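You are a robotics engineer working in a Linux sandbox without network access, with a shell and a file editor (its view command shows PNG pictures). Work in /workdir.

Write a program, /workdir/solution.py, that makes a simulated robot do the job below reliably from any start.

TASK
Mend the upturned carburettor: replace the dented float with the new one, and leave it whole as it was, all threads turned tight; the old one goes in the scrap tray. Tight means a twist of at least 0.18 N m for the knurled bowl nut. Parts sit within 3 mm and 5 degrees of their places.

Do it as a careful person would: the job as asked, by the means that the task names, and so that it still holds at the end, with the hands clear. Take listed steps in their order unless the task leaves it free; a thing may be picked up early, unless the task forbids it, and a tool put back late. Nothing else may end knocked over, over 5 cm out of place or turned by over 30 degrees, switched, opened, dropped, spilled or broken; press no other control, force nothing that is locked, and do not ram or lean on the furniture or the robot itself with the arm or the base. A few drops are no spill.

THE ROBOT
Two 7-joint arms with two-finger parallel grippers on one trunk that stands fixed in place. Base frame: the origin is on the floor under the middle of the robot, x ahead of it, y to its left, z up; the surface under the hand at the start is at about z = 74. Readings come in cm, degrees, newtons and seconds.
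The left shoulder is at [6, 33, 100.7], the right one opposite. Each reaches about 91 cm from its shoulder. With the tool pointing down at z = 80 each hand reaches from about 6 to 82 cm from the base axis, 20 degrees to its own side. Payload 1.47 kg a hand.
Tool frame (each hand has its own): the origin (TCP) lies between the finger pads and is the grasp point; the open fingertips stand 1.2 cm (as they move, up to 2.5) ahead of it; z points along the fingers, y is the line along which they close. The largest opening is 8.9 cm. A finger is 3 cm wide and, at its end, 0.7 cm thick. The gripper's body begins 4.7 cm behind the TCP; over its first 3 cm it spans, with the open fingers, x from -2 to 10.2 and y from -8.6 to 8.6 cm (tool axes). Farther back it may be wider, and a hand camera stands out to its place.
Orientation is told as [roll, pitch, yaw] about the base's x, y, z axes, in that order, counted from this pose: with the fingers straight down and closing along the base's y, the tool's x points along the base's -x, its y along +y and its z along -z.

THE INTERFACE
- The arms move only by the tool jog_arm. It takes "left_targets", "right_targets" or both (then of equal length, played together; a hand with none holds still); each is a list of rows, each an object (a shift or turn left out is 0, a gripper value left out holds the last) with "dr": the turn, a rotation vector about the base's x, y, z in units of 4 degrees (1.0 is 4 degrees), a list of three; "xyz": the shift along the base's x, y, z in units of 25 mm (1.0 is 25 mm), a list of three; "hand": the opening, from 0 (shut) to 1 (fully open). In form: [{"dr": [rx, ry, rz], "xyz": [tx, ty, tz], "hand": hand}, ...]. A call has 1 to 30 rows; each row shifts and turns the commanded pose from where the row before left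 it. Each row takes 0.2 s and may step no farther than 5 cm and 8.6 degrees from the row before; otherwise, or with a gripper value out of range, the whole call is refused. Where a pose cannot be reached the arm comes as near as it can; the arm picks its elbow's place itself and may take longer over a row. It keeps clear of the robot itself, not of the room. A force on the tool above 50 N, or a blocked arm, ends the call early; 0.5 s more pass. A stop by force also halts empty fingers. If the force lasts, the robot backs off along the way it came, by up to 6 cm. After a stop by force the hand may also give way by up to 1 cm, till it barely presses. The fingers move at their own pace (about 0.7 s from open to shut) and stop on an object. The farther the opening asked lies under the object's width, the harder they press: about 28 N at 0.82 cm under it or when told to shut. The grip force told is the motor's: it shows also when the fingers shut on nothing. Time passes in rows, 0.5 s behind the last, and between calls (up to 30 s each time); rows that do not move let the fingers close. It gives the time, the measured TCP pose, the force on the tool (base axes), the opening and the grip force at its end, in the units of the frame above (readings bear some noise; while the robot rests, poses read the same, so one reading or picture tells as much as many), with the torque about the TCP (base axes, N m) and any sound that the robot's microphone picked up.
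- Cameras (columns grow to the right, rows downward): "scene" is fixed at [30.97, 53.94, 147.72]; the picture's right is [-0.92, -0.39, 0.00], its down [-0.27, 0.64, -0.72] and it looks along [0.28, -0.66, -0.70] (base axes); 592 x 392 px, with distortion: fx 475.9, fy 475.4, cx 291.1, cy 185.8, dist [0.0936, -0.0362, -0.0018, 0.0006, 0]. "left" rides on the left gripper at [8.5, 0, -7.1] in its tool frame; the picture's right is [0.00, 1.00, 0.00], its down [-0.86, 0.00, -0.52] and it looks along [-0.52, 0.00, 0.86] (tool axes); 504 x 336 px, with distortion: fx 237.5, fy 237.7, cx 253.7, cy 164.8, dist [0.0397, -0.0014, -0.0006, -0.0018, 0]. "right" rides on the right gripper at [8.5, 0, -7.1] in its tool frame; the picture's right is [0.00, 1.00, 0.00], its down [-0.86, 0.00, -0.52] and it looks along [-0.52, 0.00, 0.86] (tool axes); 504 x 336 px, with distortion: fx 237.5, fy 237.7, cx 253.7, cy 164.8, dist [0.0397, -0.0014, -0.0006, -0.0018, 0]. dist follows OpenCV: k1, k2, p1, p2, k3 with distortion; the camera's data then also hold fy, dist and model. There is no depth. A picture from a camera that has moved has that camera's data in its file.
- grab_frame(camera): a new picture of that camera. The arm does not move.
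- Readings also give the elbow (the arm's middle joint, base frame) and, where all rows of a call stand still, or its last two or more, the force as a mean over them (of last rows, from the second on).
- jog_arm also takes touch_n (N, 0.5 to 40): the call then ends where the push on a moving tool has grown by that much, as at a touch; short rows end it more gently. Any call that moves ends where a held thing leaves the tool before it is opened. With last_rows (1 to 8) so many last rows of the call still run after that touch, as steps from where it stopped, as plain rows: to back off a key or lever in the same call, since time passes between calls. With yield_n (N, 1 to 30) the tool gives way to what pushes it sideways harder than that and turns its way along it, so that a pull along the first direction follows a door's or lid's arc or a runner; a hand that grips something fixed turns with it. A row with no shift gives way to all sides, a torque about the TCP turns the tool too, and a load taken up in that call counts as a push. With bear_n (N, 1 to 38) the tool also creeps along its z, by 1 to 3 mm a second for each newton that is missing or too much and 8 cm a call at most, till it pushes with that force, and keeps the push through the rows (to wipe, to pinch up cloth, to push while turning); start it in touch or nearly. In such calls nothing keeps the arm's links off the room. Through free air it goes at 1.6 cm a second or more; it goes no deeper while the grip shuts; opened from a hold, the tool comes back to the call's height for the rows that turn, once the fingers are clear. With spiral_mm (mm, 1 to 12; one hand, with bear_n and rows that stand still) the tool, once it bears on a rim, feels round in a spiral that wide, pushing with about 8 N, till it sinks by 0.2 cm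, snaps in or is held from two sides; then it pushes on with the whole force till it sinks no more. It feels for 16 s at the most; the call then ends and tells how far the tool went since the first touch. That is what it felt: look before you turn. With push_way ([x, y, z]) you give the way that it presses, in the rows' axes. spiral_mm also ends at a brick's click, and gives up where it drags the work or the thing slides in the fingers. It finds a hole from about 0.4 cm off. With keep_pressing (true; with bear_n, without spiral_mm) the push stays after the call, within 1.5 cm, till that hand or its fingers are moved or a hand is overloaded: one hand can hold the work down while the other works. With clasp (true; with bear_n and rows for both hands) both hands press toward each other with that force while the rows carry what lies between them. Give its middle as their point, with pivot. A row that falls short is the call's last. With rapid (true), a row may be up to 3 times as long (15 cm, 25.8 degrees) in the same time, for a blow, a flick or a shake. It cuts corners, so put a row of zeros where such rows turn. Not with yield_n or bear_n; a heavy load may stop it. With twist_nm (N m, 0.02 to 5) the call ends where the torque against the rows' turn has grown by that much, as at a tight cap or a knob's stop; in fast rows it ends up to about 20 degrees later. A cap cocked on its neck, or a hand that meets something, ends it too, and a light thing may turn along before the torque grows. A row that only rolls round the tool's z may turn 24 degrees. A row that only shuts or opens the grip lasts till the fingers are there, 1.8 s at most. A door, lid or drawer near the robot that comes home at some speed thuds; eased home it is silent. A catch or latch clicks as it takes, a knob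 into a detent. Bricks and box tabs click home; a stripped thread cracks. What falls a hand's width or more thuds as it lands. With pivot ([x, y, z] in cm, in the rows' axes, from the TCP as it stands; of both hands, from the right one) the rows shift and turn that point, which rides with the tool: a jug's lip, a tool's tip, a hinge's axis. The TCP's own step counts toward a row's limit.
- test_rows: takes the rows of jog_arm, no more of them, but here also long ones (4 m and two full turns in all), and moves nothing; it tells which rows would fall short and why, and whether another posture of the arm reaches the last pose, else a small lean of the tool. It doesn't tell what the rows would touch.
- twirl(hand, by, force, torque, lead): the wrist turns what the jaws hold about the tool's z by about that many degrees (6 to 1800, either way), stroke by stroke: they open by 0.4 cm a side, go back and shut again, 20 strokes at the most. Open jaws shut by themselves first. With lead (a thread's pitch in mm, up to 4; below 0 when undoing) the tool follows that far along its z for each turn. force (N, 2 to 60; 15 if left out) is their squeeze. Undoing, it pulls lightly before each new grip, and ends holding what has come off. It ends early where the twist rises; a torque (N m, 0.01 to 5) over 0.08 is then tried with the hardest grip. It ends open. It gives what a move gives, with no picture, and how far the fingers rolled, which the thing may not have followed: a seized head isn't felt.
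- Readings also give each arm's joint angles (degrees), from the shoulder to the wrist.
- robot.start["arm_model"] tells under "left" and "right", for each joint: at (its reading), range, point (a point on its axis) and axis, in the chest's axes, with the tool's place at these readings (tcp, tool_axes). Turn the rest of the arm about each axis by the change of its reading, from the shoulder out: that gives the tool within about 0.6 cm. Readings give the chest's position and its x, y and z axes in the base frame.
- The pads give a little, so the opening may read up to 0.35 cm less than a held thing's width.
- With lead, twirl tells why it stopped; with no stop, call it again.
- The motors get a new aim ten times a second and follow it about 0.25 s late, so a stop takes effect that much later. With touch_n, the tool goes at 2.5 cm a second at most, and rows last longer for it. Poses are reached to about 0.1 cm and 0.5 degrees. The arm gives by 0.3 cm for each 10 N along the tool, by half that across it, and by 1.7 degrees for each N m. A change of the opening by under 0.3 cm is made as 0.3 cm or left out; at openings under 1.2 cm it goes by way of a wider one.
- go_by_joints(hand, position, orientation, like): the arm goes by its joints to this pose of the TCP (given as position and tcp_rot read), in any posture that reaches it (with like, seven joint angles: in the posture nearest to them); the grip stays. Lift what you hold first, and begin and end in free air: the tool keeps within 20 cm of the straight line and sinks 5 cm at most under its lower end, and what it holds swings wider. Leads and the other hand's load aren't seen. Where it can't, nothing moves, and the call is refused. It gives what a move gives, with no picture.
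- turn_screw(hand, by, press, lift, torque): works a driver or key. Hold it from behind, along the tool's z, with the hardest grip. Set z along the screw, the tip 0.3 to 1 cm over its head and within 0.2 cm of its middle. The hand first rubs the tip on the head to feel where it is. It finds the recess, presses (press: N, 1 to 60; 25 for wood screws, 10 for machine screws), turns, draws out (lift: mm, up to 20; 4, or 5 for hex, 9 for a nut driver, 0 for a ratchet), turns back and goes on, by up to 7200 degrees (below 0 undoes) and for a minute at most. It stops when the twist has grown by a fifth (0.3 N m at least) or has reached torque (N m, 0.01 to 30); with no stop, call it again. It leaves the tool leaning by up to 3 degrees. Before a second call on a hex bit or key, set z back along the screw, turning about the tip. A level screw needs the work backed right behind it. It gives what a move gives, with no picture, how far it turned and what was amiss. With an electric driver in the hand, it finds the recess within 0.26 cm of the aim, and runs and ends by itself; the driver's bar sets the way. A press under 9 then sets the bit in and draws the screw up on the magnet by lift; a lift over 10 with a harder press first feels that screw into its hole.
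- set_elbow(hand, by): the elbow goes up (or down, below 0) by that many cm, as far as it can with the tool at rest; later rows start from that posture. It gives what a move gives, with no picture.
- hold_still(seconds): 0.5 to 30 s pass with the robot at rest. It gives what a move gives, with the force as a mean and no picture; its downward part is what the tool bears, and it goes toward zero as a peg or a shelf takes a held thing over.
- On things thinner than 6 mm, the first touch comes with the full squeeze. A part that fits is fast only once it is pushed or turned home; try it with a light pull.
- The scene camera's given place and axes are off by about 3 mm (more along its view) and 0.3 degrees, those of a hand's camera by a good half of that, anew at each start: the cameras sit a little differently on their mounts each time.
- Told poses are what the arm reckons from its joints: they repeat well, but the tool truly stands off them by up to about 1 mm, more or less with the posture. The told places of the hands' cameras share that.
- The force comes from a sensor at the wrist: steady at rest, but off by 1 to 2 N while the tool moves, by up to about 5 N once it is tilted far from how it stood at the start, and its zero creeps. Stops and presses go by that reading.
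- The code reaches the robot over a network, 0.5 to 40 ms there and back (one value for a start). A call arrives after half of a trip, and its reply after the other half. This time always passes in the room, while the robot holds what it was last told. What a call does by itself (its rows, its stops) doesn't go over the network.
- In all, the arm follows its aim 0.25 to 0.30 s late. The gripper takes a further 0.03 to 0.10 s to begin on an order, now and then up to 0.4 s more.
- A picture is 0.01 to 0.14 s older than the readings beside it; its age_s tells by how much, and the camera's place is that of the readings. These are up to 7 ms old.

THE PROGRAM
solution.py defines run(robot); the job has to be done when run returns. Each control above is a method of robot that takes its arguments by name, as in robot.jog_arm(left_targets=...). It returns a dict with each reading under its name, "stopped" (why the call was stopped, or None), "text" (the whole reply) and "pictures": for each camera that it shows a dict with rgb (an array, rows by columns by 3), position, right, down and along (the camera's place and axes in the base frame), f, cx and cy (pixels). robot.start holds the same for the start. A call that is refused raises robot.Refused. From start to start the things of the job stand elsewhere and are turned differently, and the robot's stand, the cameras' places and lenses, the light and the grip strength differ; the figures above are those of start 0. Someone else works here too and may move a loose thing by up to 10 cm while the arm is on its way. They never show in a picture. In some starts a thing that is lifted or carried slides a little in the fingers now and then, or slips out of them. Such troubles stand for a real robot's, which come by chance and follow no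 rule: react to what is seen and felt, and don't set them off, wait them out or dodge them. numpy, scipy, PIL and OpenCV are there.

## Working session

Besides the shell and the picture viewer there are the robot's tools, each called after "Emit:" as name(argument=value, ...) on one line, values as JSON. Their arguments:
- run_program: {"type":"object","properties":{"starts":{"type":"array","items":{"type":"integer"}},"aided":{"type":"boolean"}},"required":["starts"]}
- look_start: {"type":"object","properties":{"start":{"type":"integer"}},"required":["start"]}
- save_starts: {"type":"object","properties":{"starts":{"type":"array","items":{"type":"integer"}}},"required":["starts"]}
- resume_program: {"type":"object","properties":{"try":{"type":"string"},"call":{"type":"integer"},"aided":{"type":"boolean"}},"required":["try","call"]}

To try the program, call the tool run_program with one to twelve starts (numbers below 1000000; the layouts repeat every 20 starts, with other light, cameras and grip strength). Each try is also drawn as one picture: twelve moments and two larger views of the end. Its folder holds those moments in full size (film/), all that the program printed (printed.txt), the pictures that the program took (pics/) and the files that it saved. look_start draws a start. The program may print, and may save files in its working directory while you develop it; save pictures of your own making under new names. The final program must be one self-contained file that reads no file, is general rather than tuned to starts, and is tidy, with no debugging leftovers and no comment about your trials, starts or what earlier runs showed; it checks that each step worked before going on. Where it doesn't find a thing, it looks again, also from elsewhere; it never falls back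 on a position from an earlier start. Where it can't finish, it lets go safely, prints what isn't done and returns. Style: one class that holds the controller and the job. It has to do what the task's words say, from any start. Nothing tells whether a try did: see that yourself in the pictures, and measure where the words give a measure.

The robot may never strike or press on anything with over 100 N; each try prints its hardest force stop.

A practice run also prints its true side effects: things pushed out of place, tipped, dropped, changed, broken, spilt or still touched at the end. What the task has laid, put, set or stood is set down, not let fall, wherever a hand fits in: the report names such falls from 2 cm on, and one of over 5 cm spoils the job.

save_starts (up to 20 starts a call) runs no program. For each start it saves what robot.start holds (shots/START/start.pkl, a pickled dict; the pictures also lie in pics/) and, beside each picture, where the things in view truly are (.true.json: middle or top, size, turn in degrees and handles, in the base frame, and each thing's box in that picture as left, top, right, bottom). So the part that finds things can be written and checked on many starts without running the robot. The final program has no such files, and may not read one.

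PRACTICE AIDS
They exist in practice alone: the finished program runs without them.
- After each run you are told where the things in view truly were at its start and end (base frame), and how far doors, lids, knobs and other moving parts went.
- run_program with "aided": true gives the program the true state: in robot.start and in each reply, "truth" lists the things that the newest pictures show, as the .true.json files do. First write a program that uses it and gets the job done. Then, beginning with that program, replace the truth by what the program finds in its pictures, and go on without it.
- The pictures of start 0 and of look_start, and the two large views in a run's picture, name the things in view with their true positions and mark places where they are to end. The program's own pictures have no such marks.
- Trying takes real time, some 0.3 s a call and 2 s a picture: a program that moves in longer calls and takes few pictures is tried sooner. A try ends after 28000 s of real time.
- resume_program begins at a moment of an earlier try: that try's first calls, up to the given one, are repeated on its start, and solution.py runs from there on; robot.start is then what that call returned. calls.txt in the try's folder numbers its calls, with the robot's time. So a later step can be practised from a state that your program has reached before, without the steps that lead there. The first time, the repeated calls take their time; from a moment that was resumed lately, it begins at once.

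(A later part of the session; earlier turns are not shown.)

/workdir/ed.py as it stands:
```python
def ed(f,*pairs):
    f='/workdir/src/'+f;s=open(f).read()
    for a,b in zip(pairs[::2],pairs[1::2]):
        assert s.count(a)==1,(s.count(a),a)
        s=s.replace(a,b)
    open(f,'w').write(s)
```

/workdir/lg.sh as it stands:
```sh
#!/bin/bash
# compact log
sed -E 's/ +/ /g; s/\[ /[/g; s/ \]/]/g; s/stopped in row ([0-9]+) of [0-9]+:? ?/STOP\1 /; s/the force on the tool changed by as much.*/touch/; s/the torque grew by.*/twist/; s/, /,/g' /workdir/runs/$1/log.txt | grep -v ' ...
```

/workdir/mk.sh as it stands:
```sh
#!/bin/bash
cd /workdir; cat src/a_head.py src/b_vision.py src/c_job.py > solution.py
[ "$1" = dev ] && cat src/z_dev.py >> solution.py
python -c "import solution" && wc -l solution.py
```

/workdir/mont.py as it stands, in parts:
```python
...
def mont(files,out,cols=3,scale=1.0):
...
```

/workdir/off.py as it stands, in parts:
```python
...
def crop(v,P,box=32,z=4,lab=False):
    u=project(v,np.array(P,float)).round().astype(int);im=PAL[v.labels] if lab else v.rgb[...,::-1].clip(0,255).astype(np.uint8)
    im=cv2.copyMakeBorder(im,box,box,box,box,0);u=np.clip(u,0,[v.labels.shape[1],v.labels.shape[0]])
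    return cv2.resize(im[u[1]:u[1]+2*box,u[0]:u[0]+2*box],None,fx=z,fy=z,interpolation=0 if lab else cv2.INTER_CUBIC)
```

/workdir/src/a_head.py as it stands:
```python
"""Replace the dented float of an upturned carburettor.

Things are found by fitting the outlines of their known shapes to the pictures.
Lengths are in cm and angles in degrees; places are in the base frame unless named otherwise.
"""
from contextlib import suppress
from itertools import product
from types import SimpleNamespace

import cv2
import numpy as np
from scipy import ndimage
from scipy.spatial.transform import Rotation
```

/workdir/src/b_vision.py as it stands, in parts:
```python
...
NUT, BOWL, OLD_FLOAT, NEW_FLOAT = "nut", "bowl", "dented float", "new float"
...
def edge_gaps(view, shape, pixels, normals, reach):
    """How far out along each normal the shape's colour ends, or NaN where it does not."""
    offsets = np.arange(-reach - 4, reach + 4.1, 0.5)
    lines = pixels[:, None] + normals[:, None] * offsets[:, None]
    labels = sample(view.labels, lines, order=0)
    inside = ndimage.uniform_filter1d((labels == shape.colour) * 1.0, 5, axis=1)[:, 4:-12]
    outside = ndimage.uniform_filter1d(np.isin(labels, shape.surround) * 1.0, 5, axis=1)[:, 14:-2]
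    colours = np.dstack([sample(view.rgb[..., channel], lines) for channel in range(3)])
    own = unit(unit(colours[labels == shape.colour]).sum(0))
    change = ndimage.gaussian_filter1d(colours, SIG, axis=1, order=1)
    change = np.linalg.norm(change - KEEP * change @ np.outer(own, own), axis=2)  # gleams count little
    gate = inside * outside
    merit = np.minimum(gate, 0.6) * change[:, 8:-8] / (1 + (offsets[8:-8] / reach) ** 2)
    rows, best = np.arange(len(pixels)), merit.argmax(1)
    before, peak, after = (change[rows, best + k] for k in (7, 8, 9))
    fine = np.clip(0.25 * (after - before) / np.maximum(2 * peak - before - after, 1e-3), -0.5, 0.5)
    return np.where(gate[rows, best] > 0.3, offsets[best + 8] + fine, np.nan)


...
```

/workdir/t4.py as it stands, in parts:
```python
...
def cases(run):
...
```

```bash
cd /workdir && sed -n 421,900p src/c_job.py; cat src/z_dev.py; cat off.py; cat t4.py
```

```text
        if name in self.things:
            yield self.things[name].place
        yield from self.blobs(name, self.views + [self.look("scene")])[:2]
        for lookout in LOOKOUTS:
            self.look_round(lookout, height=TRAVEL_HEIGHT + 8)
            yield from self.blobs(name, self.views + [self.look("scene")])[:2]

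    def blobs(self, name, views):
        shape = SHAPES[name]
        return likely_places(views, shape, at_height(GRID, self.floor_under(GRID) + shape.size[2] / 2),
                             self.clutter < 1)

    def find_fixture(self, name):
        """The pose of the board, the carburettor or the tray in the latest views, or None."""
        shape, known = SHAPES[name], self.things.get(name)
        if known:
            fit = fit_outline(self.views, shape, known, SLIDE_AND_SPIN, 1.5)
            if fit.match > 0.3:
                return fit
        seeds = [pose_of(seed.place, turn(spin * UP) @ seed.axes)
                 for view in self.views for seed in patches(view, shape, shape.seat) for spin in (0, 90)]
        if known:
            seeds = [known] + [seed for seed in seeds if self.clutter_at(seed.place) < 0]
        fits = [fit_outline(self.views, shape, seed, SLIDE_AND_SPIN, 4.0) for seed in seeds]
        return max((fit for fit in fits if fit.support > 0.5), key=lambda fit: fit.support, default=None)

    def find_part(self, name):
        """The pose of a round part in the latest views, or None."""
        shape = SHAPES[name]
        seeds = [self.seat_of(name).place, *self.blobs(name, self.views)]
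        if name in self.things:
            seeds.append(self.things[name].place)
        rough = sorted((fit_outline(self.views, shape, pose_of(seed), SHIFT, 1.5) for seed in seeds),
                       key=lambda fit: -fit.match)
        fits = [self.settled(name, fit) for index, fit in enumerate(rough)
                if fit.match > 0.1 and all(apart(fit.place, other.place) > 1 for other in rough[:index])]
        return max((fit for fit in fits if fit and fit.match > 0.35), key=lambda fit: fit.support, default=None)

    def settled(self, name, upright):
        """From a part's upright fit, the way it really lies; None if it cannot be lying there."""
        shape = SHAPES[name]
        if self.is_on_post(upright):
            if abs(upright.place[2] - shape.seat) < 0.4:
                upright.place[2] = shape.seat
            return upright if upright.place[2] >= shape.seat else None
        leans = [turn(UP * way) @ turn([tilt, 0, 0]) for tilt, ways in ((45, 360), (90, 180))
                 for way in range(0, ways, 45)]
        if name == BOWL:
            leans += [lean @ turn([180, 0, 0]) for lean in leans]
        pose = max((fit_outline(self.views, shape, pose_of(upright.place, lean), ANY_WAY, 1.0) for lean in leans),
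                   key=lambda fit: fit.support)
        level = abs(upright.place[2] - shape.size[2] / 2 - self.floor_under(upright.place)) < 0.6
        if abs(pose.axes[2, 2]) > 0.97 or (level and upright.support > 0.85 * pose.support):
            pose = upright
        if self.is_reversed(name, pose):
            pose.axes = pose.axes @ turn([180, 0, 0])
        points = from_frame(pose, shape.cloud)
        foot = points[points[:, 2] < points[:, 2].min() + 0.01].mean(0)
        gap = foot[2] - self.floor_under(foot)
        if abs(gap) < 0.8:
            pose.place[2] -= gap
        return pose if foot[2] > TABLE_TOP - 1.5 and self.clutter_at(foot) < 2 else None

    def is_reversed(self, name, pose):
        """Whether a fitted part's top is at the other end of its axis."""
        if name == BOWL:
            top, bottom = (hole_contrast(self.views, pose, end * SHAPES[BOWL].size[2] / 2) for end in (1, -1))
            return bottom > top if max(top, bottom) > 0.3 else pose.axes[2, 2] > 0.5
        outward = unit(at_height(pose.place - self.things[BOARD].place, 0.0))
        return pose.axes[:, 2] @ (UP + 0.3 * outward) < 0

    def look_round(self, place, *next_places, spin=0, height=TRAVEL_HEIGHT):
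        """Look down on a place from two opposite sides, so that the camera's errors cancel."""
        if not self.held:
            self.use(self.best_hand(place, *next_places))
        way = place[:2] - SHOULDER[self.hand]
        over = at_height(SHOULDER[self.hand] + unit(way) * np.clip(np.linalg.norm(way), 25, REACH), height)
        yaws = self.easy_yaw(over) + spin + np.array([-90, 90])
        views = []
        for yaw in sorted(yaws, key=lambda yaw: abs(yaw - self.aim[5])):
            self.travel(aim_at(over, yaw), None if self.held else FULL_OPENING)
            views.append(self.look(self.hand))
        self.take_in(views)

    def take_in(self, views):
        """Bring the fixtures and the map of the table up to date from new views."""
        self.views = views
        for name in FIXTURES:
            pose = self.find_fixture(name)
            if pose:
                self.things[name] = pose
        self.bare |= bare_table(views)
        depth = depth_inside(~self.bare & (self.floor_under(GRID) == TABLE_TOP))
        self.clutter = np.where(depth > 5, depth, 5 - depth_inside(depth <= 5))

    def look(self, camera):
        reply = self.robot.grab_frame(camera=camera)
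        self.readings.update(reply)
        return self.view_of(camera, reply["pictures"][camera])

    def view_of(self, camera, picture):
        """A picture freed of distortion, with its colours named and its camera's place."""
        focal = np.array([picture["f"], picture.get("fy", picture["f"])])
        middle = np.array([picture["cx"], picture["cy"]])
        lens = np.array([[focal[0], 0, middle[0]], [0, focal[1], middle[1]], [0, 0, 1]])
        rgb = cv2.undistort(np.float32(picture["rgb"]), lens, np.array(picture.get("dist", [0] * 5), float))
        view = SimpleNamespace(rgb=rgb, focal=focal, middle=middle, origin=np.array(picture["position"]),
                               axes=np.array([picture["right"], picture["down"], picture["along"]]))
        if camera not in self.table_colours:
            self.table_colours[camera] = table_colour(rgb)
        view.labels = label_colours(rgb, self.table_colours[camera])
        if camera in SIDE:
            if camera not in self.mount_errors:
                error, agreement = mount_error(view)
                self.mount_errors[camera] = error * (agreement > 0.5)
            tool = pose_of(self.readings[f"{camera}_position"], view.axes.T @ CAMERA_AXES)
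            view.origin = from_frame(tool, CAMERA_PLACE + self.mount_errors[camera])
            mask_fingers(view, tool, self.readings[f"{camera}_width"])
        return view

    # ------------------------------------------------------------ moving

    def reading(self, name):
        return self.readings[f"{self.hand}_{name}"]

    def easy_yaw(self, place):
        """The yaw that leaves the wrist's roll in the middle of its range over this place."""
        way = place[:2] - SHOULDER[self.hand]
        return np.degrees(np.arctan2(way[1], way[0])) + 180 * SIDE[self.hand]

    def measured(self):
        aim = np.array([*self.reading("position"), *self.reading("tcp_rot")], float)
        roughly = self.easy_yaw(aim) + SIDE[self.hand] * self.reading("joint angles")[6]
        return aim + SPIN * 360 * round((roughly - aim[5]) / 360)

    def best_hand(self, *places):
        """The hand that reaches the first place, and if possible the next; else the one at work."""
        def shortfalls(hand):
            return [max(apart(place, SHOULDER[hand]) - REACH + 1, 0) for place in places]
        return min(SIDE, key=lambda hand: (shortfalls(hand), hand != self.hand))

    def use(self, hand):
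        if hand != self.hand:
            self.rest()
            self.hand = hand
            self.aim = self.measured()

    def rest(self):
        self.travel(aim_at(REST[self.hand], self.easy_yaw(REST[self.hand])))

    def travel(self, goal, opening=None):
        """Go up, over and down to an aim in free air, and take the pose reached as the new aim."""
        if self.aim[2] < TRAVEL_HEIGHT - 0.5:
            self.go(raised(self.aim))
        if goal[2] < TRAVEL_HEIGHT - 0.5:
            self.go(raised(goal), opening=opening)
            self.go(goal, pace=min(2.0, (TRAVEL_HEIGHT - goal[2]) / 3), pause=2)
        else:
            self.go(goal, opening=opening, pause=2)
        self.aim = self.measured()

    def lower_till_touch(self, lowest):
        """Go gently down, to this height at most. Tell whether something was touched."""
        return not self.move(self.aim + LIFT * min(lowest - self.aim[2], -0.15), pace=0.18, touch_n=2)

    def go(self, goal, **options):
        if not self.move(goal, **options):
            raise RuntimeError(f"the {self.hand} hand was stopped or fell short")

    def move(self, goal, pace=3.0, spin_pace=20, opening=None, pause=0, **options):
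        """Go straight to an aim, `pace` cm or `spin_pace` degrees a row. Tell whether it got there."""
        start, change = self.aim, goal - self.aim
        length, angle = np.linalg.norm(change.reshape(2, 3), axis=1)
        only_rolls = np.abs([start[3:5], goal[3:5]]).max() < 1.5 and length < 0.1 * angle / spin_pace
        count = int(max(length / pace, angle / (spin_pace if only_rolls else 8))) + 1
        if count + pause > 30:
            return (self.move(start + change / 2, pace, spin_pace, opening, **options)
                    and self.move(goal, pace, spin_pace, opening, pause, **options))
        rows = rows_between(start, goal, count) + [{}] * pause
        if opening is not None:
            rows[0]["hand"] = opening / FULL_OPENING
        stopped = self.jog(rows, **options)
        reached = self.measured()
        arrived = not stopped and np.all(abs(reached - goal) < [0.6, 0.6, 0.6, 4, 4, 4])
        if stopped and "touch_n" in options:
            self.aim = start + change * ((reached - start)[:3] @ change[:3]) / (change[:3] @ change[:3])
        else:
            self.aim = goal if arrived and "bear_n" not in options else reached
        return arrived

    def grip(self, opening):
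        self.jog([{"hand": min(opening / FULL_OPENING, 1.0)}])

    def jog(self, rows, **options):
        """Play rows, check that what was carried is still held, and tell whether they were stopped."""
        stopped = self.jog_and_read(rows, **options)
        if self.held and not self.spans(self.held.name):
            raise RuntimeError(f"the {self.forget_held()} slipped out of the fingers")
        return stopped

    def jog_and_read(self, rows, **options):
        self.readings.update(self.robot.jog_arm(**{f"{self.hand}_targets": rows}, **options))
        return bool(self.readings["stopped"])


def run(robot):
    CarburettorRepair(robot).mend()


import pickle, time, traceback
np.set_printoptions(precision=2, suppress=True, linewidth=250)
TN = {NUT: 'knurled bowl nut', BOWL: 'float bowl', OLD_FLOAT: 'dented float', NEW_FLOAT: 'new float', STAND: 'upturned carburettor', TRAY: 'scrap tray', BOARD: 'carburettor board'}
def fmt(x):
    if isinstance(x, SimpleNamespace) and hasattr(x, 'place'):
        return f"<{x.place} ax{x.axes[:,2]} m{getattr(x,'match',0):.2f} s{getattr(x,'support',0):.2f}>"
    if isinstance(x, (list, np.ndarray)) and np.size(x) > 8: return f'[{len(x)}]'
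    if isinstance(x, float): return f'{x:.3f}'
    return str(x)
class Dev(CarburettorRepair):
    def __init__(s, robot):
        s.f = open('log.txt', 'w'); s.t0 = time.time(); s.meta = []; s.truth = {}; s.depth = 0
        super().__init__(robot)
    def P(s, *a): print(' ' * s.depth + ' '.join(map(str, a)), file=s.f, flush=True)
    def jog_and_read(s, rows, **o):
        r = super().jog_and_read(rows, **o); R = s.readings
        ex = [l for l in R['text'].split('\n') if not l.startswith(('left_', 'right_', 'chest', 'time', 'truth', 'stopped')) and 'joints allow' not in l]
        s.P('J', f"{R['time']}/{time.time()-s.t0:.0f}", s.hand[0], len(rows), o or '', s.measured(), 'F', s.reading('wrist_force'), 'M', s.reading('moment')[2], 'w', s.reading('width'), s.reading('finger_force'), 'j', [round(s.reading('joint angles')[i]) for i in (0, 6)], 'e', round(s.reading('elbow')[2]), (R['stopped'] or '')[:110], ex or '')
        return r
    def view_of(s, camera, picture):
        v = super().view_of(camera, picture); now = {}
        for t in s.readings.get('truth') or []:
            if 'centre' in t: s.truth[t['name']] = now[t['name']] = t
        s.meta.append(dict(camera=camera, readings={k: x for k, x in s.readings.items() if k not in ('pictures', 'truth', 'text')}, truth=now, held=s.held and dict(vars(s.held), place=s.held.place.copy()), things={k: (p.place.copy(), p.axes.copy()) for k, p in s.things.items()}))
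        s.P('PIC', len(s.meta) - 1, camera)
        if s.held and TN[s.held.name] in now:
            t = now[TN[s.held.name]]; s.P('  HELD', s.held.name, 'true-believed', t['centre'] - s.held_pose().place, 'tilt', t.get('tilt'))
        return v
def traced(name):
    def f(s, *a, **k):
        s.P('>', name, *map(fmt, a), k or ''); s.depth += 1
        try: r = getattr(CarburettorRepair, name)(s, *a, **k)
        except Exception as e:
            s.depth -= 1; s.P('!!', name, repr(e)); raise
        s.depth -= 1
        if r is not None or name.startswith('find'): s.P('<', name, fmt(r))
        if name == 'locate':
            p = s.things[a[0]]; t = s.truth.get(TN[a[0]])
            s.P('LOC', a[0], fmt(p), 'tilt', round(tilt_of(p)), *(['err', p.place - t['centre'], 'true tilt', t.get('tilt')] if t else []), 'stand', fmt(s.things.get(STAND)))
        return r
    setattr(Dev, name, f)
for n in 'survey set_aside scrap_old_float keep_scrapped fit screw_nut_on lower_onto_post feel_for_hole check_seated unscrew_nut start_thread tighten_nut fetch pick_up check_hold park set_down let_go first_feasible locate find_part settled look_round'.split(): traced(n)
def run(robot):
    d = Dev(robot)
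    try: d.mend(); d.look('scene')
    except Exception: d.P(traceback.format_exc()); raise
    finally:
        for k, t in d.truth.items(): d.P('END', k, t['centre'], t.get('yaw'), t.get('tilt'))
        pickle.dump(d.meta, open('meta.pkl', 'wb'))
import pickle,json,time
exec(open('src/a_head.py').read()+open('src/b_vision.py').read()+open('src/c_job.py').read())
from c1 import load
def mkview(pic,tool=None,opening=8.9,table=None,mount=None):
    focal=np.array([pic['f'],pic['fy']]);middle=np.array([pic['cx'],pic['cy']])
    K=np.array([[focal[0],0,middle[0]],[0,focal[1],middle[1]],[0,0,1]])
    v=SimpleNamespace(rgb=cv2.undistort(pic['rgb'].astype(np.float32),K,np.array(pic['dist'],float)),focal=focal,middle=middle,origin=np.array(pic['position'],float),axes=np.array([pic['right'],pic['down'],pic['along']],float))
    v.table=table_colour(v.rgb) if table is None else table
    v.labels=label_colours(v.rgb,v.table)
    if tool is not None:
        v.tool=t=pose_of(tool,v.axes.T@CAMERA_AXES)
        v.mount,v.q=mount_error(v) if mount is None else (mount,1)
        v.origin=from_frame(t,CAMERA_PLACE+v.mount)
        mask_fingers(v,t,opening)
    return v
def startviews(s):
    st,th=load(s)
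    return [mkview(p,st.get(c+'_position')) for c,p in sorted(st['pictures'].items())],th
PAL=np.array([(0,0,0),(0,140,0),(120,170,210),(255,0,0),(0,0,255),(0,220,255),(20,60,110),(200,200,200)],np.uint8)
def draw(v,items=(),lab=False,z=1,box=None):
    im=PAL[v.labels] if lab else v.rgb[...,::-1].clip(0,255).astype(np.uint8).copy()
    im=cv2.resize(im,None,fx=z,fy=z,interpolation=cv2.INTER_CUBIC if not lab else 0)
    for sh,p in items:
        if p is None: continue
        for u in project(v,from_frame(p,outline(v,sh,p)[0])): cv2.circle(im,tuple(int(x) for x in np.clip(((u+.5)*z-.5).round(),-9999,9999)),1 if z>2 else 0,(255,0,255),-1)
    if box:
        u=(project(v,items[0][1].place)*z).astype(int);b=box*z;im=cv2.copyMakeBorder(im,b,b,b,b,0);u=np.clip(u,0,[im.shape[1]-2*b,im.shape[0]-2*b]);im=im[u[1]:u[1]+2*b,u[0]:u[0]+2*b]
    return im
from mont import mont
np.set_printoptions(precision=2,suppress=True,linewidth=200)
def yaw(p): return np.degrees(np.arctan2(p.axes[1,0],p.axes[0,0]))
import glob
def oldview(n,opening=8.9,_c={}):
    if not _c:
        st,th=load(0);v=mkview(st['pictures']['right'],st['right_position']);_c.update(t=v.table,m=v.mount,th=th)
        _c['off']=np.array(st['right_position'])-(np.array(st['pictures']['right']['position'])-v.tool.axes@CAMERA_PLACE)
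    f=sorted(glob.glob(f'runs/00[2-6]_start0/pics/{n:03d}_right.png'))[0];p=json.load(open(f[:-3]+'json'));p['rgb']=cv2.imread(f)[...,::-1]
    R=np.array([p['right'],p['down'],p['along']]).T@CAMERA_AXES
    return mkview(p,np.array(p['position'])-R@CAMERA_PLACE+_c['off'],opening,_c['t'],_c['m'])
import re,os
def runviews(run):
    """views of a run, rebuilt from its pictures"""
    d=f'runs/{run}/';fs=sorted(glob.glob(d+'pics/*.png'),key=lambda f:int(os.path.basename(f).split('_')[0]));c=CarburettorRepair.__new__(CarburettorRepair);c.table_colours={};c.mount_errors={}
    meta=pickle.load(open(d+'meta.pkl','rb')) if os.path.exists(d+'meta.pkl') else None
    if meta is None:
        meta=[];st=load(int(run.split('start')[1]))[0];R={k:st[k] for k in('left_position','right_position','left_width','right_width')}
        for l in open(d+'log.txt'):
            l=l.strip();m=re.match(r'J \S+ (\w) .*?\[([^\]]*)\] F.* w (\S+)',l)
            if m: h={'l':'left','r':'right'}[m[1]];R[h+'_position']=[float(x) for x in m[2].split()[:3]];R[h+'_width']=float(m[3])
            if l.startswith('PIC'): meta.append(dict(camera=l.split()[2],readings=dict(R)))
    fs[:3]=[d+f"pics/000_{m['camera']}.png" for m in meta[:3]];cache={}
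    def get(i):
        if i not in cache:
            p=json.load(open(fs[i][:-3]+'json'));p['rgb']=cv2.imread(fs[i])[...,::-1];c.readings=meta[i]['readings'];v=cache[i]=c.view_of(meta[i]['camera'],p);v.meta=meta[i]
            v.tcp=np.array(c.readings.get(meta[i]['camera']+'_position',[0,0,0]))
        return cache[i]
    for i in range(3): get(i)
    get.meta=meta;get.c=c
    return get
def crop(v,P,box=32,z=4,lab=False):
    u=project(v,np.array(P,float)).round().astype(int);im=PAL[v.labels] if lab else v.rgb[...,::-1].clip(0,255).astype(np.uint8)
    im=cv2.copyMakeBorder(im,box,box,box,box,0);u=np.clip(u,0,[v.labels.shape[1],v.labels.shape[0]])
    return cv2.resize(im[u[1]:u[1]+2*box,u[0]:u[0]+2*box],None,fx=z,fy=z,interpolation=0 if lab else cv2.INTER_CUBIC)
from off import *
import off
def cases(run):
    g=runviews(run);n=0
    for l in open(f'runs/{run}/log.txt'):
        l=l.strip()
        if l.startswith('PIC'): n=int(l.split()[1])
        m=re.match(r'LOC ([a-z ]+) <\[(.*?)\].* err \[(.*?)\] true tilt (\w+)',l)
        if m:
            e=np.array(m[3].split(),float)
            if abs(e[:2]).max()<2: yield run,n,m[1],np.array(m[2].split(),float)-e,float(m[4].replace('None','0')),[g(n-1),g(n)]
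if __name__=='__main__':
  C=[c for r in('013_start0','013_start14','013_start8') for c in cases(r)]
  for off.KEEP,off.SIG in((0,1.4),(.7,1.4),(.85,1.4),(1,1.4),(.85,2),(.93,2),(1,2),(1,3)):
    R={}
    for run,n,name,P,t,V in C:
        if t>3: continue
        sh=SHAPES[name]
        if name in FIXTURES: p=max((fit_outline(V,sh,pose_of([*P[:2],sh.seat],turn(UP*a)),ANY_WAY[[0,1,2,5]],1.5) for a in(-113,-99,-88)),key=lambda p:p.support);P=[*P[:2],sh.seat]
        else: p=fit_outline(V,sh,pose_of(P),SHIFT,1)
        R.setdefault(name,[]).append([*(p.place-P),p.match,p.support])
    print(off.KEEP,off.SIG,*[f'| {k[:6]} z{np.mean(v,0)[2]:.2f}±{np.std(v,0)[2]:.2f} m{np.min(v,0)[3]:.2f} s{np.mean(v,0)[4]:.2f}' for k,v in R.items()])
```

```bash
cd /workdir && python - <<'E'
from ed import ed
ed('b_vision.py','colours, SIG, axis','colours, 2.5, axis','change - KEEP * change @','change - change @')
E
./mk.sh; cat t3.py; cat mont.py; ./lg.sh 013_start0 | grep 'LOC\|!!\|HELD' | cut -c1-200 | head -80; cat shots/0/pics/000_scene.true.json | head -80; nproc
```

```text
1053 solution.py
from off import *
import copy
from scipy.optimize import least_squares
def edges(v,sh,p,reach=6):
    pts,n=outline(v,sh,p,200);px=project(v,from_frame(p,pts));g=edge_gaps(v,sh,px,n,reach);ok=np.isfinite(g);return (px+n*g[:,None])[ok]
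def fitshape(name,views,p0,mk,x0,spin=False):
    sh=SHAPES[name];p=fit_outline(views,sh,p0,SLIDE_AND_SPIN if spin else SLIDE,1.);E=[edges(v,sh,p,8) for v in views]
    def res(x):
        cl=from_frame(pose_of(p.place+[x[0],x[1],0],p.axes),mk(*x[2:]));r=[]
        for v,e in zip(views,E):
            h=cv2.convexHull(project(v,cl).astype(np.float32));r+=[cv2.pointPolygonTest(h,(float(a),float(b)),True) for a,b in e]
        return np.array(r)
    o=least_squares(res,np.r_[0.1,0.1,x0],loss='soft_l1',f_scale=.5,diff_step=None,jac=lambda x:np.column_stack([(res(x+.01*e)-res(x-.01*e))/.02 for e in np.eye(len(x))]))
    print(name,p.place[:2]+o.x[:2],o.x[2:].round(3).tolist(),np.median(abs(o.fun)).round(2))
V=[oldview(n,w) for n,w in((3,8.9),(6,8.9),(8,8.9),(11,8.9),(13,8.9),(20,4),(35,4))]
fitshape(NUT,V,pose_of([57,-5.1,88.3]),lambda d,h,a,b,z:turned(d/2,h,a,b)+[0,0,z],[2.5,1.4,.15,.15,0])
fitshape(NUT,V,pose_of([57,-5.1,88.3]),lambda d,a,b:turned(d/2,1.4,a,b),[2.5,.15,.15])
fitshape(NUT,V,pose_of([57,-5.1,88.3]),lambda d,a:turned(d/2,1.4,a,a),[2.5,.15])
F=[oldview(n,w) for n,w in((3,8.9),(6,8.9),(20,4),(35,4),(141,8.9),(148,6.5),(150,6.5))]
fitshape(NEW_FLOAT,F,pose_of([63,-19.1,76.9]),lambda d,a,b:turned(d/2,2.2,a,b),[4.2,.4,.4])
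fitshape(NEW_FLOAT,F,pose_of([63,-19.1,76.9]),lambda d,a:turned(d/2,2.2,a,a),[4.2,.4])
S=V+[oldview(n,w) for n,w in((128,6.5),(141,8.9),(143,8.9))]
p=find_fixture(S,SHAPES[STAND]);print(p.place,yaw(p),p.match)
fitshape(STAND,S,p,lambda l,w,h,c:slab(l,w,h,c)+[0,0,h/2-.75],[12.5,10.5,1.5,.2],True)
S=[oldview(n,w) for n,w in((3,8.9),(6,8.9),(35,4),(137,4.1),(139,5.2))]
p=find_fixture(S,SHAPES[TRAY]);print(p.place,yaw(p),p.match)
def tr(l,l2,h,c):
    a=slab(l,l,h,c);b=slab(l2,l2,h,c);return np.vstack([a[a[:,2]>0],b[b[:,2]<0]])+[0,0,h/2-1.3]
fitshape(TRAY,S,p,tr,[11.5,11.5,2.6,1.2],True)
B=[oldview(n,w) for n,w in((132,4.1),(139,5.2),(141,8.9),(156,4.1))]
p=patches(B[2],SHAPES[BOWL],75.8);print([q.place for q in p])
for v in B: print([ (q.place,round(fit_outline([v],SHAPES[BOWL],q,SLIDE,2).match,2)) for q in patches(v,SHAPES[BOWL],75.8)])
p=max([fit_outline(B,SHAPES[BOWL],q,SLIDE,2) for q in p],key=lambda q:q.match)
fitshape(BOWL,B,p,lambda d,a,b:turned(d/2,3.6,a,b),[5.4,.1,.6])
import sys,cv2,numpy as np
def mont(files,out,cols=3,scale=1.0):
    ims=[cv2.imread(f) if isinstance(f,str) else f for f in files]
    ims=[cv2.resize(i,None,fx=scale,fy=scale,interpolation=cv2.INTER_CUBIC) for i in ims]
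    h=max(i.shape[0] for i in ims);w=max(i.shape[1] for i in ims)
    rows=(len(ims)+cols-1)//cols
    M=np.zeros((rows*h,cols*w,3),np.uint8)
    for k,i in enumerate(ims):
        M[k//cols*h:k//cols*h+i.shape[0],k%cols*w:k%cols*w+i.shape[1]]=i
    cv2.imwrite(out,M)
if __name__=='__main__':
    mont(sys.argv[4:],sys.argv[1],int(sys.argv[2]),float(sys.argv[3]))
 LOC nut <[56.96 -5.03 88.3] ax[0. 0. 1.] m0.70 s1.44> tilt 0 err [-0.04 0.07 0.] true tilt 0 stand <[56.9 -5.08 76.55] ax[0. 0. 1.] m0.60 s1.24>
 LOC bowl <[56.87 -5.03 85.8] ax[0. 0. 1.] m0.76 s1.53> tilt 0 err [-0.13 0.07 0.] true tilt 0 stand <[56.84 -5.1 76.55] ax[0. 0. 1.] m0.65 s1.31>
 !! set_down RuntimeError('something lies where the bowl was to go')
 !! park RuntimeError('something lies where the bowl was to go')
!! set_aside RuntimeError('something lies where the bowl was to go')
 HELD bowl true-believed [0.11 -0.12 -2.69] tilt 0
 HELD bowl true-believed [0.06 -0.04 -2.65] tilt 0
 !! set_down RuntimeError('something lies where the bowl was to go')
 !! park RuntimeError('something lies where the bowl was to go')
 HELD bowl true-believed [0.09 0. -2.59] tilt 0
 HELD bowl true-believed [0.12 -0.18 -2.61] tilt 0
 !! set_down RuntimeError('something lies where the bowl was to go')
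 !! park RuntimeError('something lies where the bowl was to go')
 LOC bowl <[41.94 -17.01 75.8] ax[0. 0. 1.] m0.50 s1.22> tilt 0 err [-0.16 0.09 -0.] true tilt 0 stand <[57.04 -5.01 76.55] ax[0. 0. 1.] m0.78 s1.19>
 LOC dented float <[56.85 -5.04 85.5] ax[0. 0. 1.] m0.53 s1.25> tilt 0 err [-0.15 0.06 -0.] true tilt 0 stand <[56.83 -5.1 76.55] ax[0. 0. 1.] m0.64 s1.29>
 LOC dented float <[42.04 -16.96 75.1] ax[0. 0. 1.] m0.66 s1.42> tilt 0 err [-0.06 0.04 0.] true tilt 0 stand <[57.1 -4.92 76.55] ax[0. 0. 1.] m0.00 s0.70>
 HELD dented float true-believed [-0.02 0.02 -0.07] tilt 0
 HELD dented float true-believed [-0.08 -0.13 -0.07] tilt 0
 LOC scrap tray <[53.81 14.34 77.1] ax[0. 0. 1.] m0.42 s1.16> tilt 0 err [0.01 -0.06 0.] true tilt 0 stand <[57.1 -4.92 76.55] ax[0. 0. 1.] m0.00 s0.70>
 LOC dented float <[53.79 14.2 77.3] ax[0. 0. 1.] m0.78 s1.62> tilt 0 err [-0.01 -0. 0.] true tilt 0 stand <[57.1 -4.92 76.55] ax[0. 0. 1.] m0.00 s0.70>
 LOC new float <[62.89 -19.02 76.9] ax[0. 0. 1.] m0.58 s1.34> tilt 0 err [-0.11 0.08 -0.] true tilt 0 stand <[56.77 -4.81 76.55] ax[0. 0. 1.] m0.41 s0.73>
 HELD new float true-believed [0.07 -0.08 0.02] tilt 0
 HELD new float true-believed [0.02 -0.1 0.01] tilt 0
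 LOC carburettor <[56.84 -5.12 76.55] ax[0. 0. 1.] m0.64 s1.29> tilt 0 err [-0.16 -0.02 -5.65] true tilt 0 stand <[56.84 -5.12 76.55] ax[0. 0. 1.] m0.64 s1.29>
 LOC bowl <[39.96 2.97 75.8] ax[0. 0. 1.] m0.63 s1.32> tilt 0 err [-0.14 0.07 -0.] true tilt 0 stand <[56.88 -5.14 76.55] ax[0. 0. 1.] m0.00 s0.58>
 HELD bowl true-believed [0.09 -0.17 0.03] tilt 0
 HELD bowl true-believed [0. 0.01 0.01] tilt 0
 LOC carburettor <[56.84 -5.12 76.55] ax[0. 0. 1.] m0.59 s1.24> tilt 0 err [-0.16 -0.02 -5.65] true tilt 0 stand <[56.84 -5.12 76.55] ax[0. 0. 1.] m0.59 s1.24>
 LOC nut <[41.08 -6.97 74.7] ax[0. 0. 1.] m0.58 s1.26> tilt 0 err [-0.12 0.03 0.] true tilt 0 stand <[57.01 -5.08 76.55] ax[0. 0. 1.] m0.72 s1.00>
 !! look_round RuntimeError('the nut slipped out of the fingers')
 !! locate RuntimeError('the nut slipped out of the fingers')
 !! fetch RuntimeError('the nut slipped out of the fingers')
!! screw_nut_on RuntimeError('the nut slipped out of the fingers')
 LOC nut <[38.04 -11.04 74.7] ax[0. 0. 1.] m0.58 s1.41> tilt 0 err [-0.16 0.06 -0.] true tilt 180 stand <[57.06 -5.06 76.55] ax[0. 0. 1.] m0.64 s1.00>
 HELD nut true-believed [0.13 -0.14 0.05] tilt 180
 HELD nut true-believed [0.03 -0.01 0.02] tilt 179
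 LOC carburettor <[56.84 -5.12 76.55] ax[0. 0. 1.] m0.62 s1.28> tilt 0 err [-0.16 -0.02 -5.65] true tilt 0 stand <[56.84 -5.12 76.55] ax[0. 0. 1.] m0.62 s1.28>
!! screw_nut_on RuntimeError('the fingers did not close on the nut')
 LOC nut <[70.26 -62.99 75.25] ax[0.36 -0.93 -0.02] m0.40 s0.82> tilt 91 err [13.36 -57.89 -13.05] true tilt 180 stand <[56.85 -5.12 76.55] ax[0. 0. 1.] m0.58 s1.25>
 !! first_feasible RuntimeError('there is no room or reach to handle the nut')
 !! pick_up RuntimeError('there is no room or reach to handle the nut')
 !! fetch RuntimeError('there is no room or reach to handle the nut')
!! screw_nut_on RuntimeError('there is no room or reach to handle the nut')
 LOC nut <[70.24 -62.99 75.26] ax[0.34 -0.94 -0.02] m0.39 s0.83> tilt 91 err [13.34 -57.89 -13.04] true tilt 180 stand <[56.85 -5.12 76.55] ax[0. 0. 1.] m0.58 s1.25>
 !! first_feasible RuntimeError('there is no room or reach to handle the nut')
 !! pick_up RuntimeError('there is no room or reach to handle the nut')
 !! fetch RuntimeError('there is no room or reach to handle the nut')
!! screw_nut_on RuntimeError('there is no room or reach to handle the nut')
 LOC nut <[70.22 -62.93 75.26] ax[0.26 -0.97 -0.04] m0.39 s0.90> tilt 92 err [13.32 -57.83 -13.04] true tilt 180 stand <[56.85 -5.12 76.55] ax[0. 0. 1.] m0.58 s1.25>
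 !! first_feasible RuntimeError('there is no room or reach to handle the nut')
 !! pick_up RuntimeError('there is no room or reach to handle the nut')
 !! fetch RuntimeError('there is no room or reach to handle the nut')
!! screw_nut_on RuntimeError('there is no room or reach to handle the nut')
 LOC nut <[70.21 -63.04 75.26] ax[0.28 -0.96 -0.02] m0.40 s0.84> tilt 91 err [13.31 -57.94 -13.04] true tilt 180 stand <[56.85 -5.12 76.55] ax[0. 0. 1.] m0.58 s1.25>
 !! first_feasible RuntimeError('there is no room or reach to handle the nut')
 !! pick_up RuntimeError('there is no room or reach to handle the nut')
 !! fetch RuntimeError('there is no room or reach to handle the nut')
!! screw_nut_on RuntimeError('there is no room or reach to handle the nut')
 LOC nut <[70.22 -62.94 75.26] ax[0.29 -0.96 -0.03] m0.39 s0.86> tilt 92 err [13.32 -57.84 -13.04] true tilt 180 stand <[56.85 -5.12 76.55] ax[0. 0. 1.] m0.58 s1.25>
 !! first_feasible RuntimeError('there is no room or reach to handle the nut')
 !! pick_up RuntimeError('there is no room or reach to handle the nut')
 !! fetch RuntimeError('there is no room or reach to handle the nut')
!! screw_nut_on RuntimeError('there is no room or reach to handle the nut')
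 LOC nut <[70.22 -62.99 75.26] ax[0.37 -0.93 -0.02] m0.39 s0.86> tilt 91 err [13.32 -57.89 -13.04] true tilt 180 stand <[56.85 -5.12 76.55] ax[0. 0. 1.] m0.58 s1.25>
 !! first_feasible RuntimeError('there is no room or reach to handle the nut')
 !! pick_up RuntimeError('there is no room or reach to handle the nut')
 !! fetch RuntimeError('there is no room or reach to handle the nut')
!! screw_nut_on RuntimeError('there is no room or reach to handle the nut')
{"time_s": 0.0, "things": [{"name": "upturned carburettor", "centre": [57.0, -5.1, 82.2], "size": [12.5, 10.5, 12.8], "yaw": -113.0, "tilt": 0, "foot_top_z": [75.8, 88.6], "box": [247, 172, 327, 250]}, {"name": "new float", "centre": [63.0, -19.1, 76.9], "size": [4.2, 4.2, 2.2], "yaw": -48.0, "tilt": 0, "foot_top_z": [75.8, 78.0], "box": [278, 156, 297, 171]}, {"name": "float bowl", "centre": [57.0, -5.1, 85.8], "size": [5.4, 5.4, 3.6], "yaw": -113.0, "tilt": 0, "foot_top_z": [84.0, 87.6], "box": [272, 170, 301, 202]}, {"name": "knurled bowl nut", "centre": [57.0, -5.1, 88.3], "size": [2.6, 2.6, 1.4], "yaw": -113.0, "tilt": 0, "foot_top_z": [87.6, 89.0], "box": [279, 167, 294, 181]}, {"name": "scrap tray", "top": [53.8, 14.4, 76.2], "size": [10.9, 10.9], "yaw": -84.0}, {"name": "scrap tray", "centre": [53.8, 14.4, 77.1], "size": [11.5, 11.5, 2.6], "yaw": -84.0, "tilt": 0, "foot_top_z": [75.8, 78.4], "box": [216, 262, 300, 339]}, {"name": "carburettor board", "centre": [56.2, -2.3, 74.9], "size": [48.0, 20.0, 1.8], "yaw": -84.0, "tilt": 0, "foot_top_z": [74.0, 75.8], "box": [185, 148, 359, 362]}]}2
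```

```bash
cd /workdir && cat > t5.py <<'E'
from t4 import *
ims=[]
for r in('013_start0','013_start14','013_start8'):
    for run,n,name,P,t,V in cases(r):
        if name==NUT:
            print(run,n,P,t)
            ims+=[crop(v,P,22,7) for v in V]
mont(ims,'v/n1.png',4)
E
python t5.py
```

```text
013_start0 4 [57.  -5.1 88.3] 0.0
013_start0 37 [41.2 -7.  74.7] 0.0
013_start0 42 [ 38.2 -11.1  74.7] 180.0
013_start14 4 [66.9  3.2 88.3] 0.0
013_start14 68 [49.5  3.  74.7] 0.0
013_start8 4 [62.5  1.  88.3] 0.0
```

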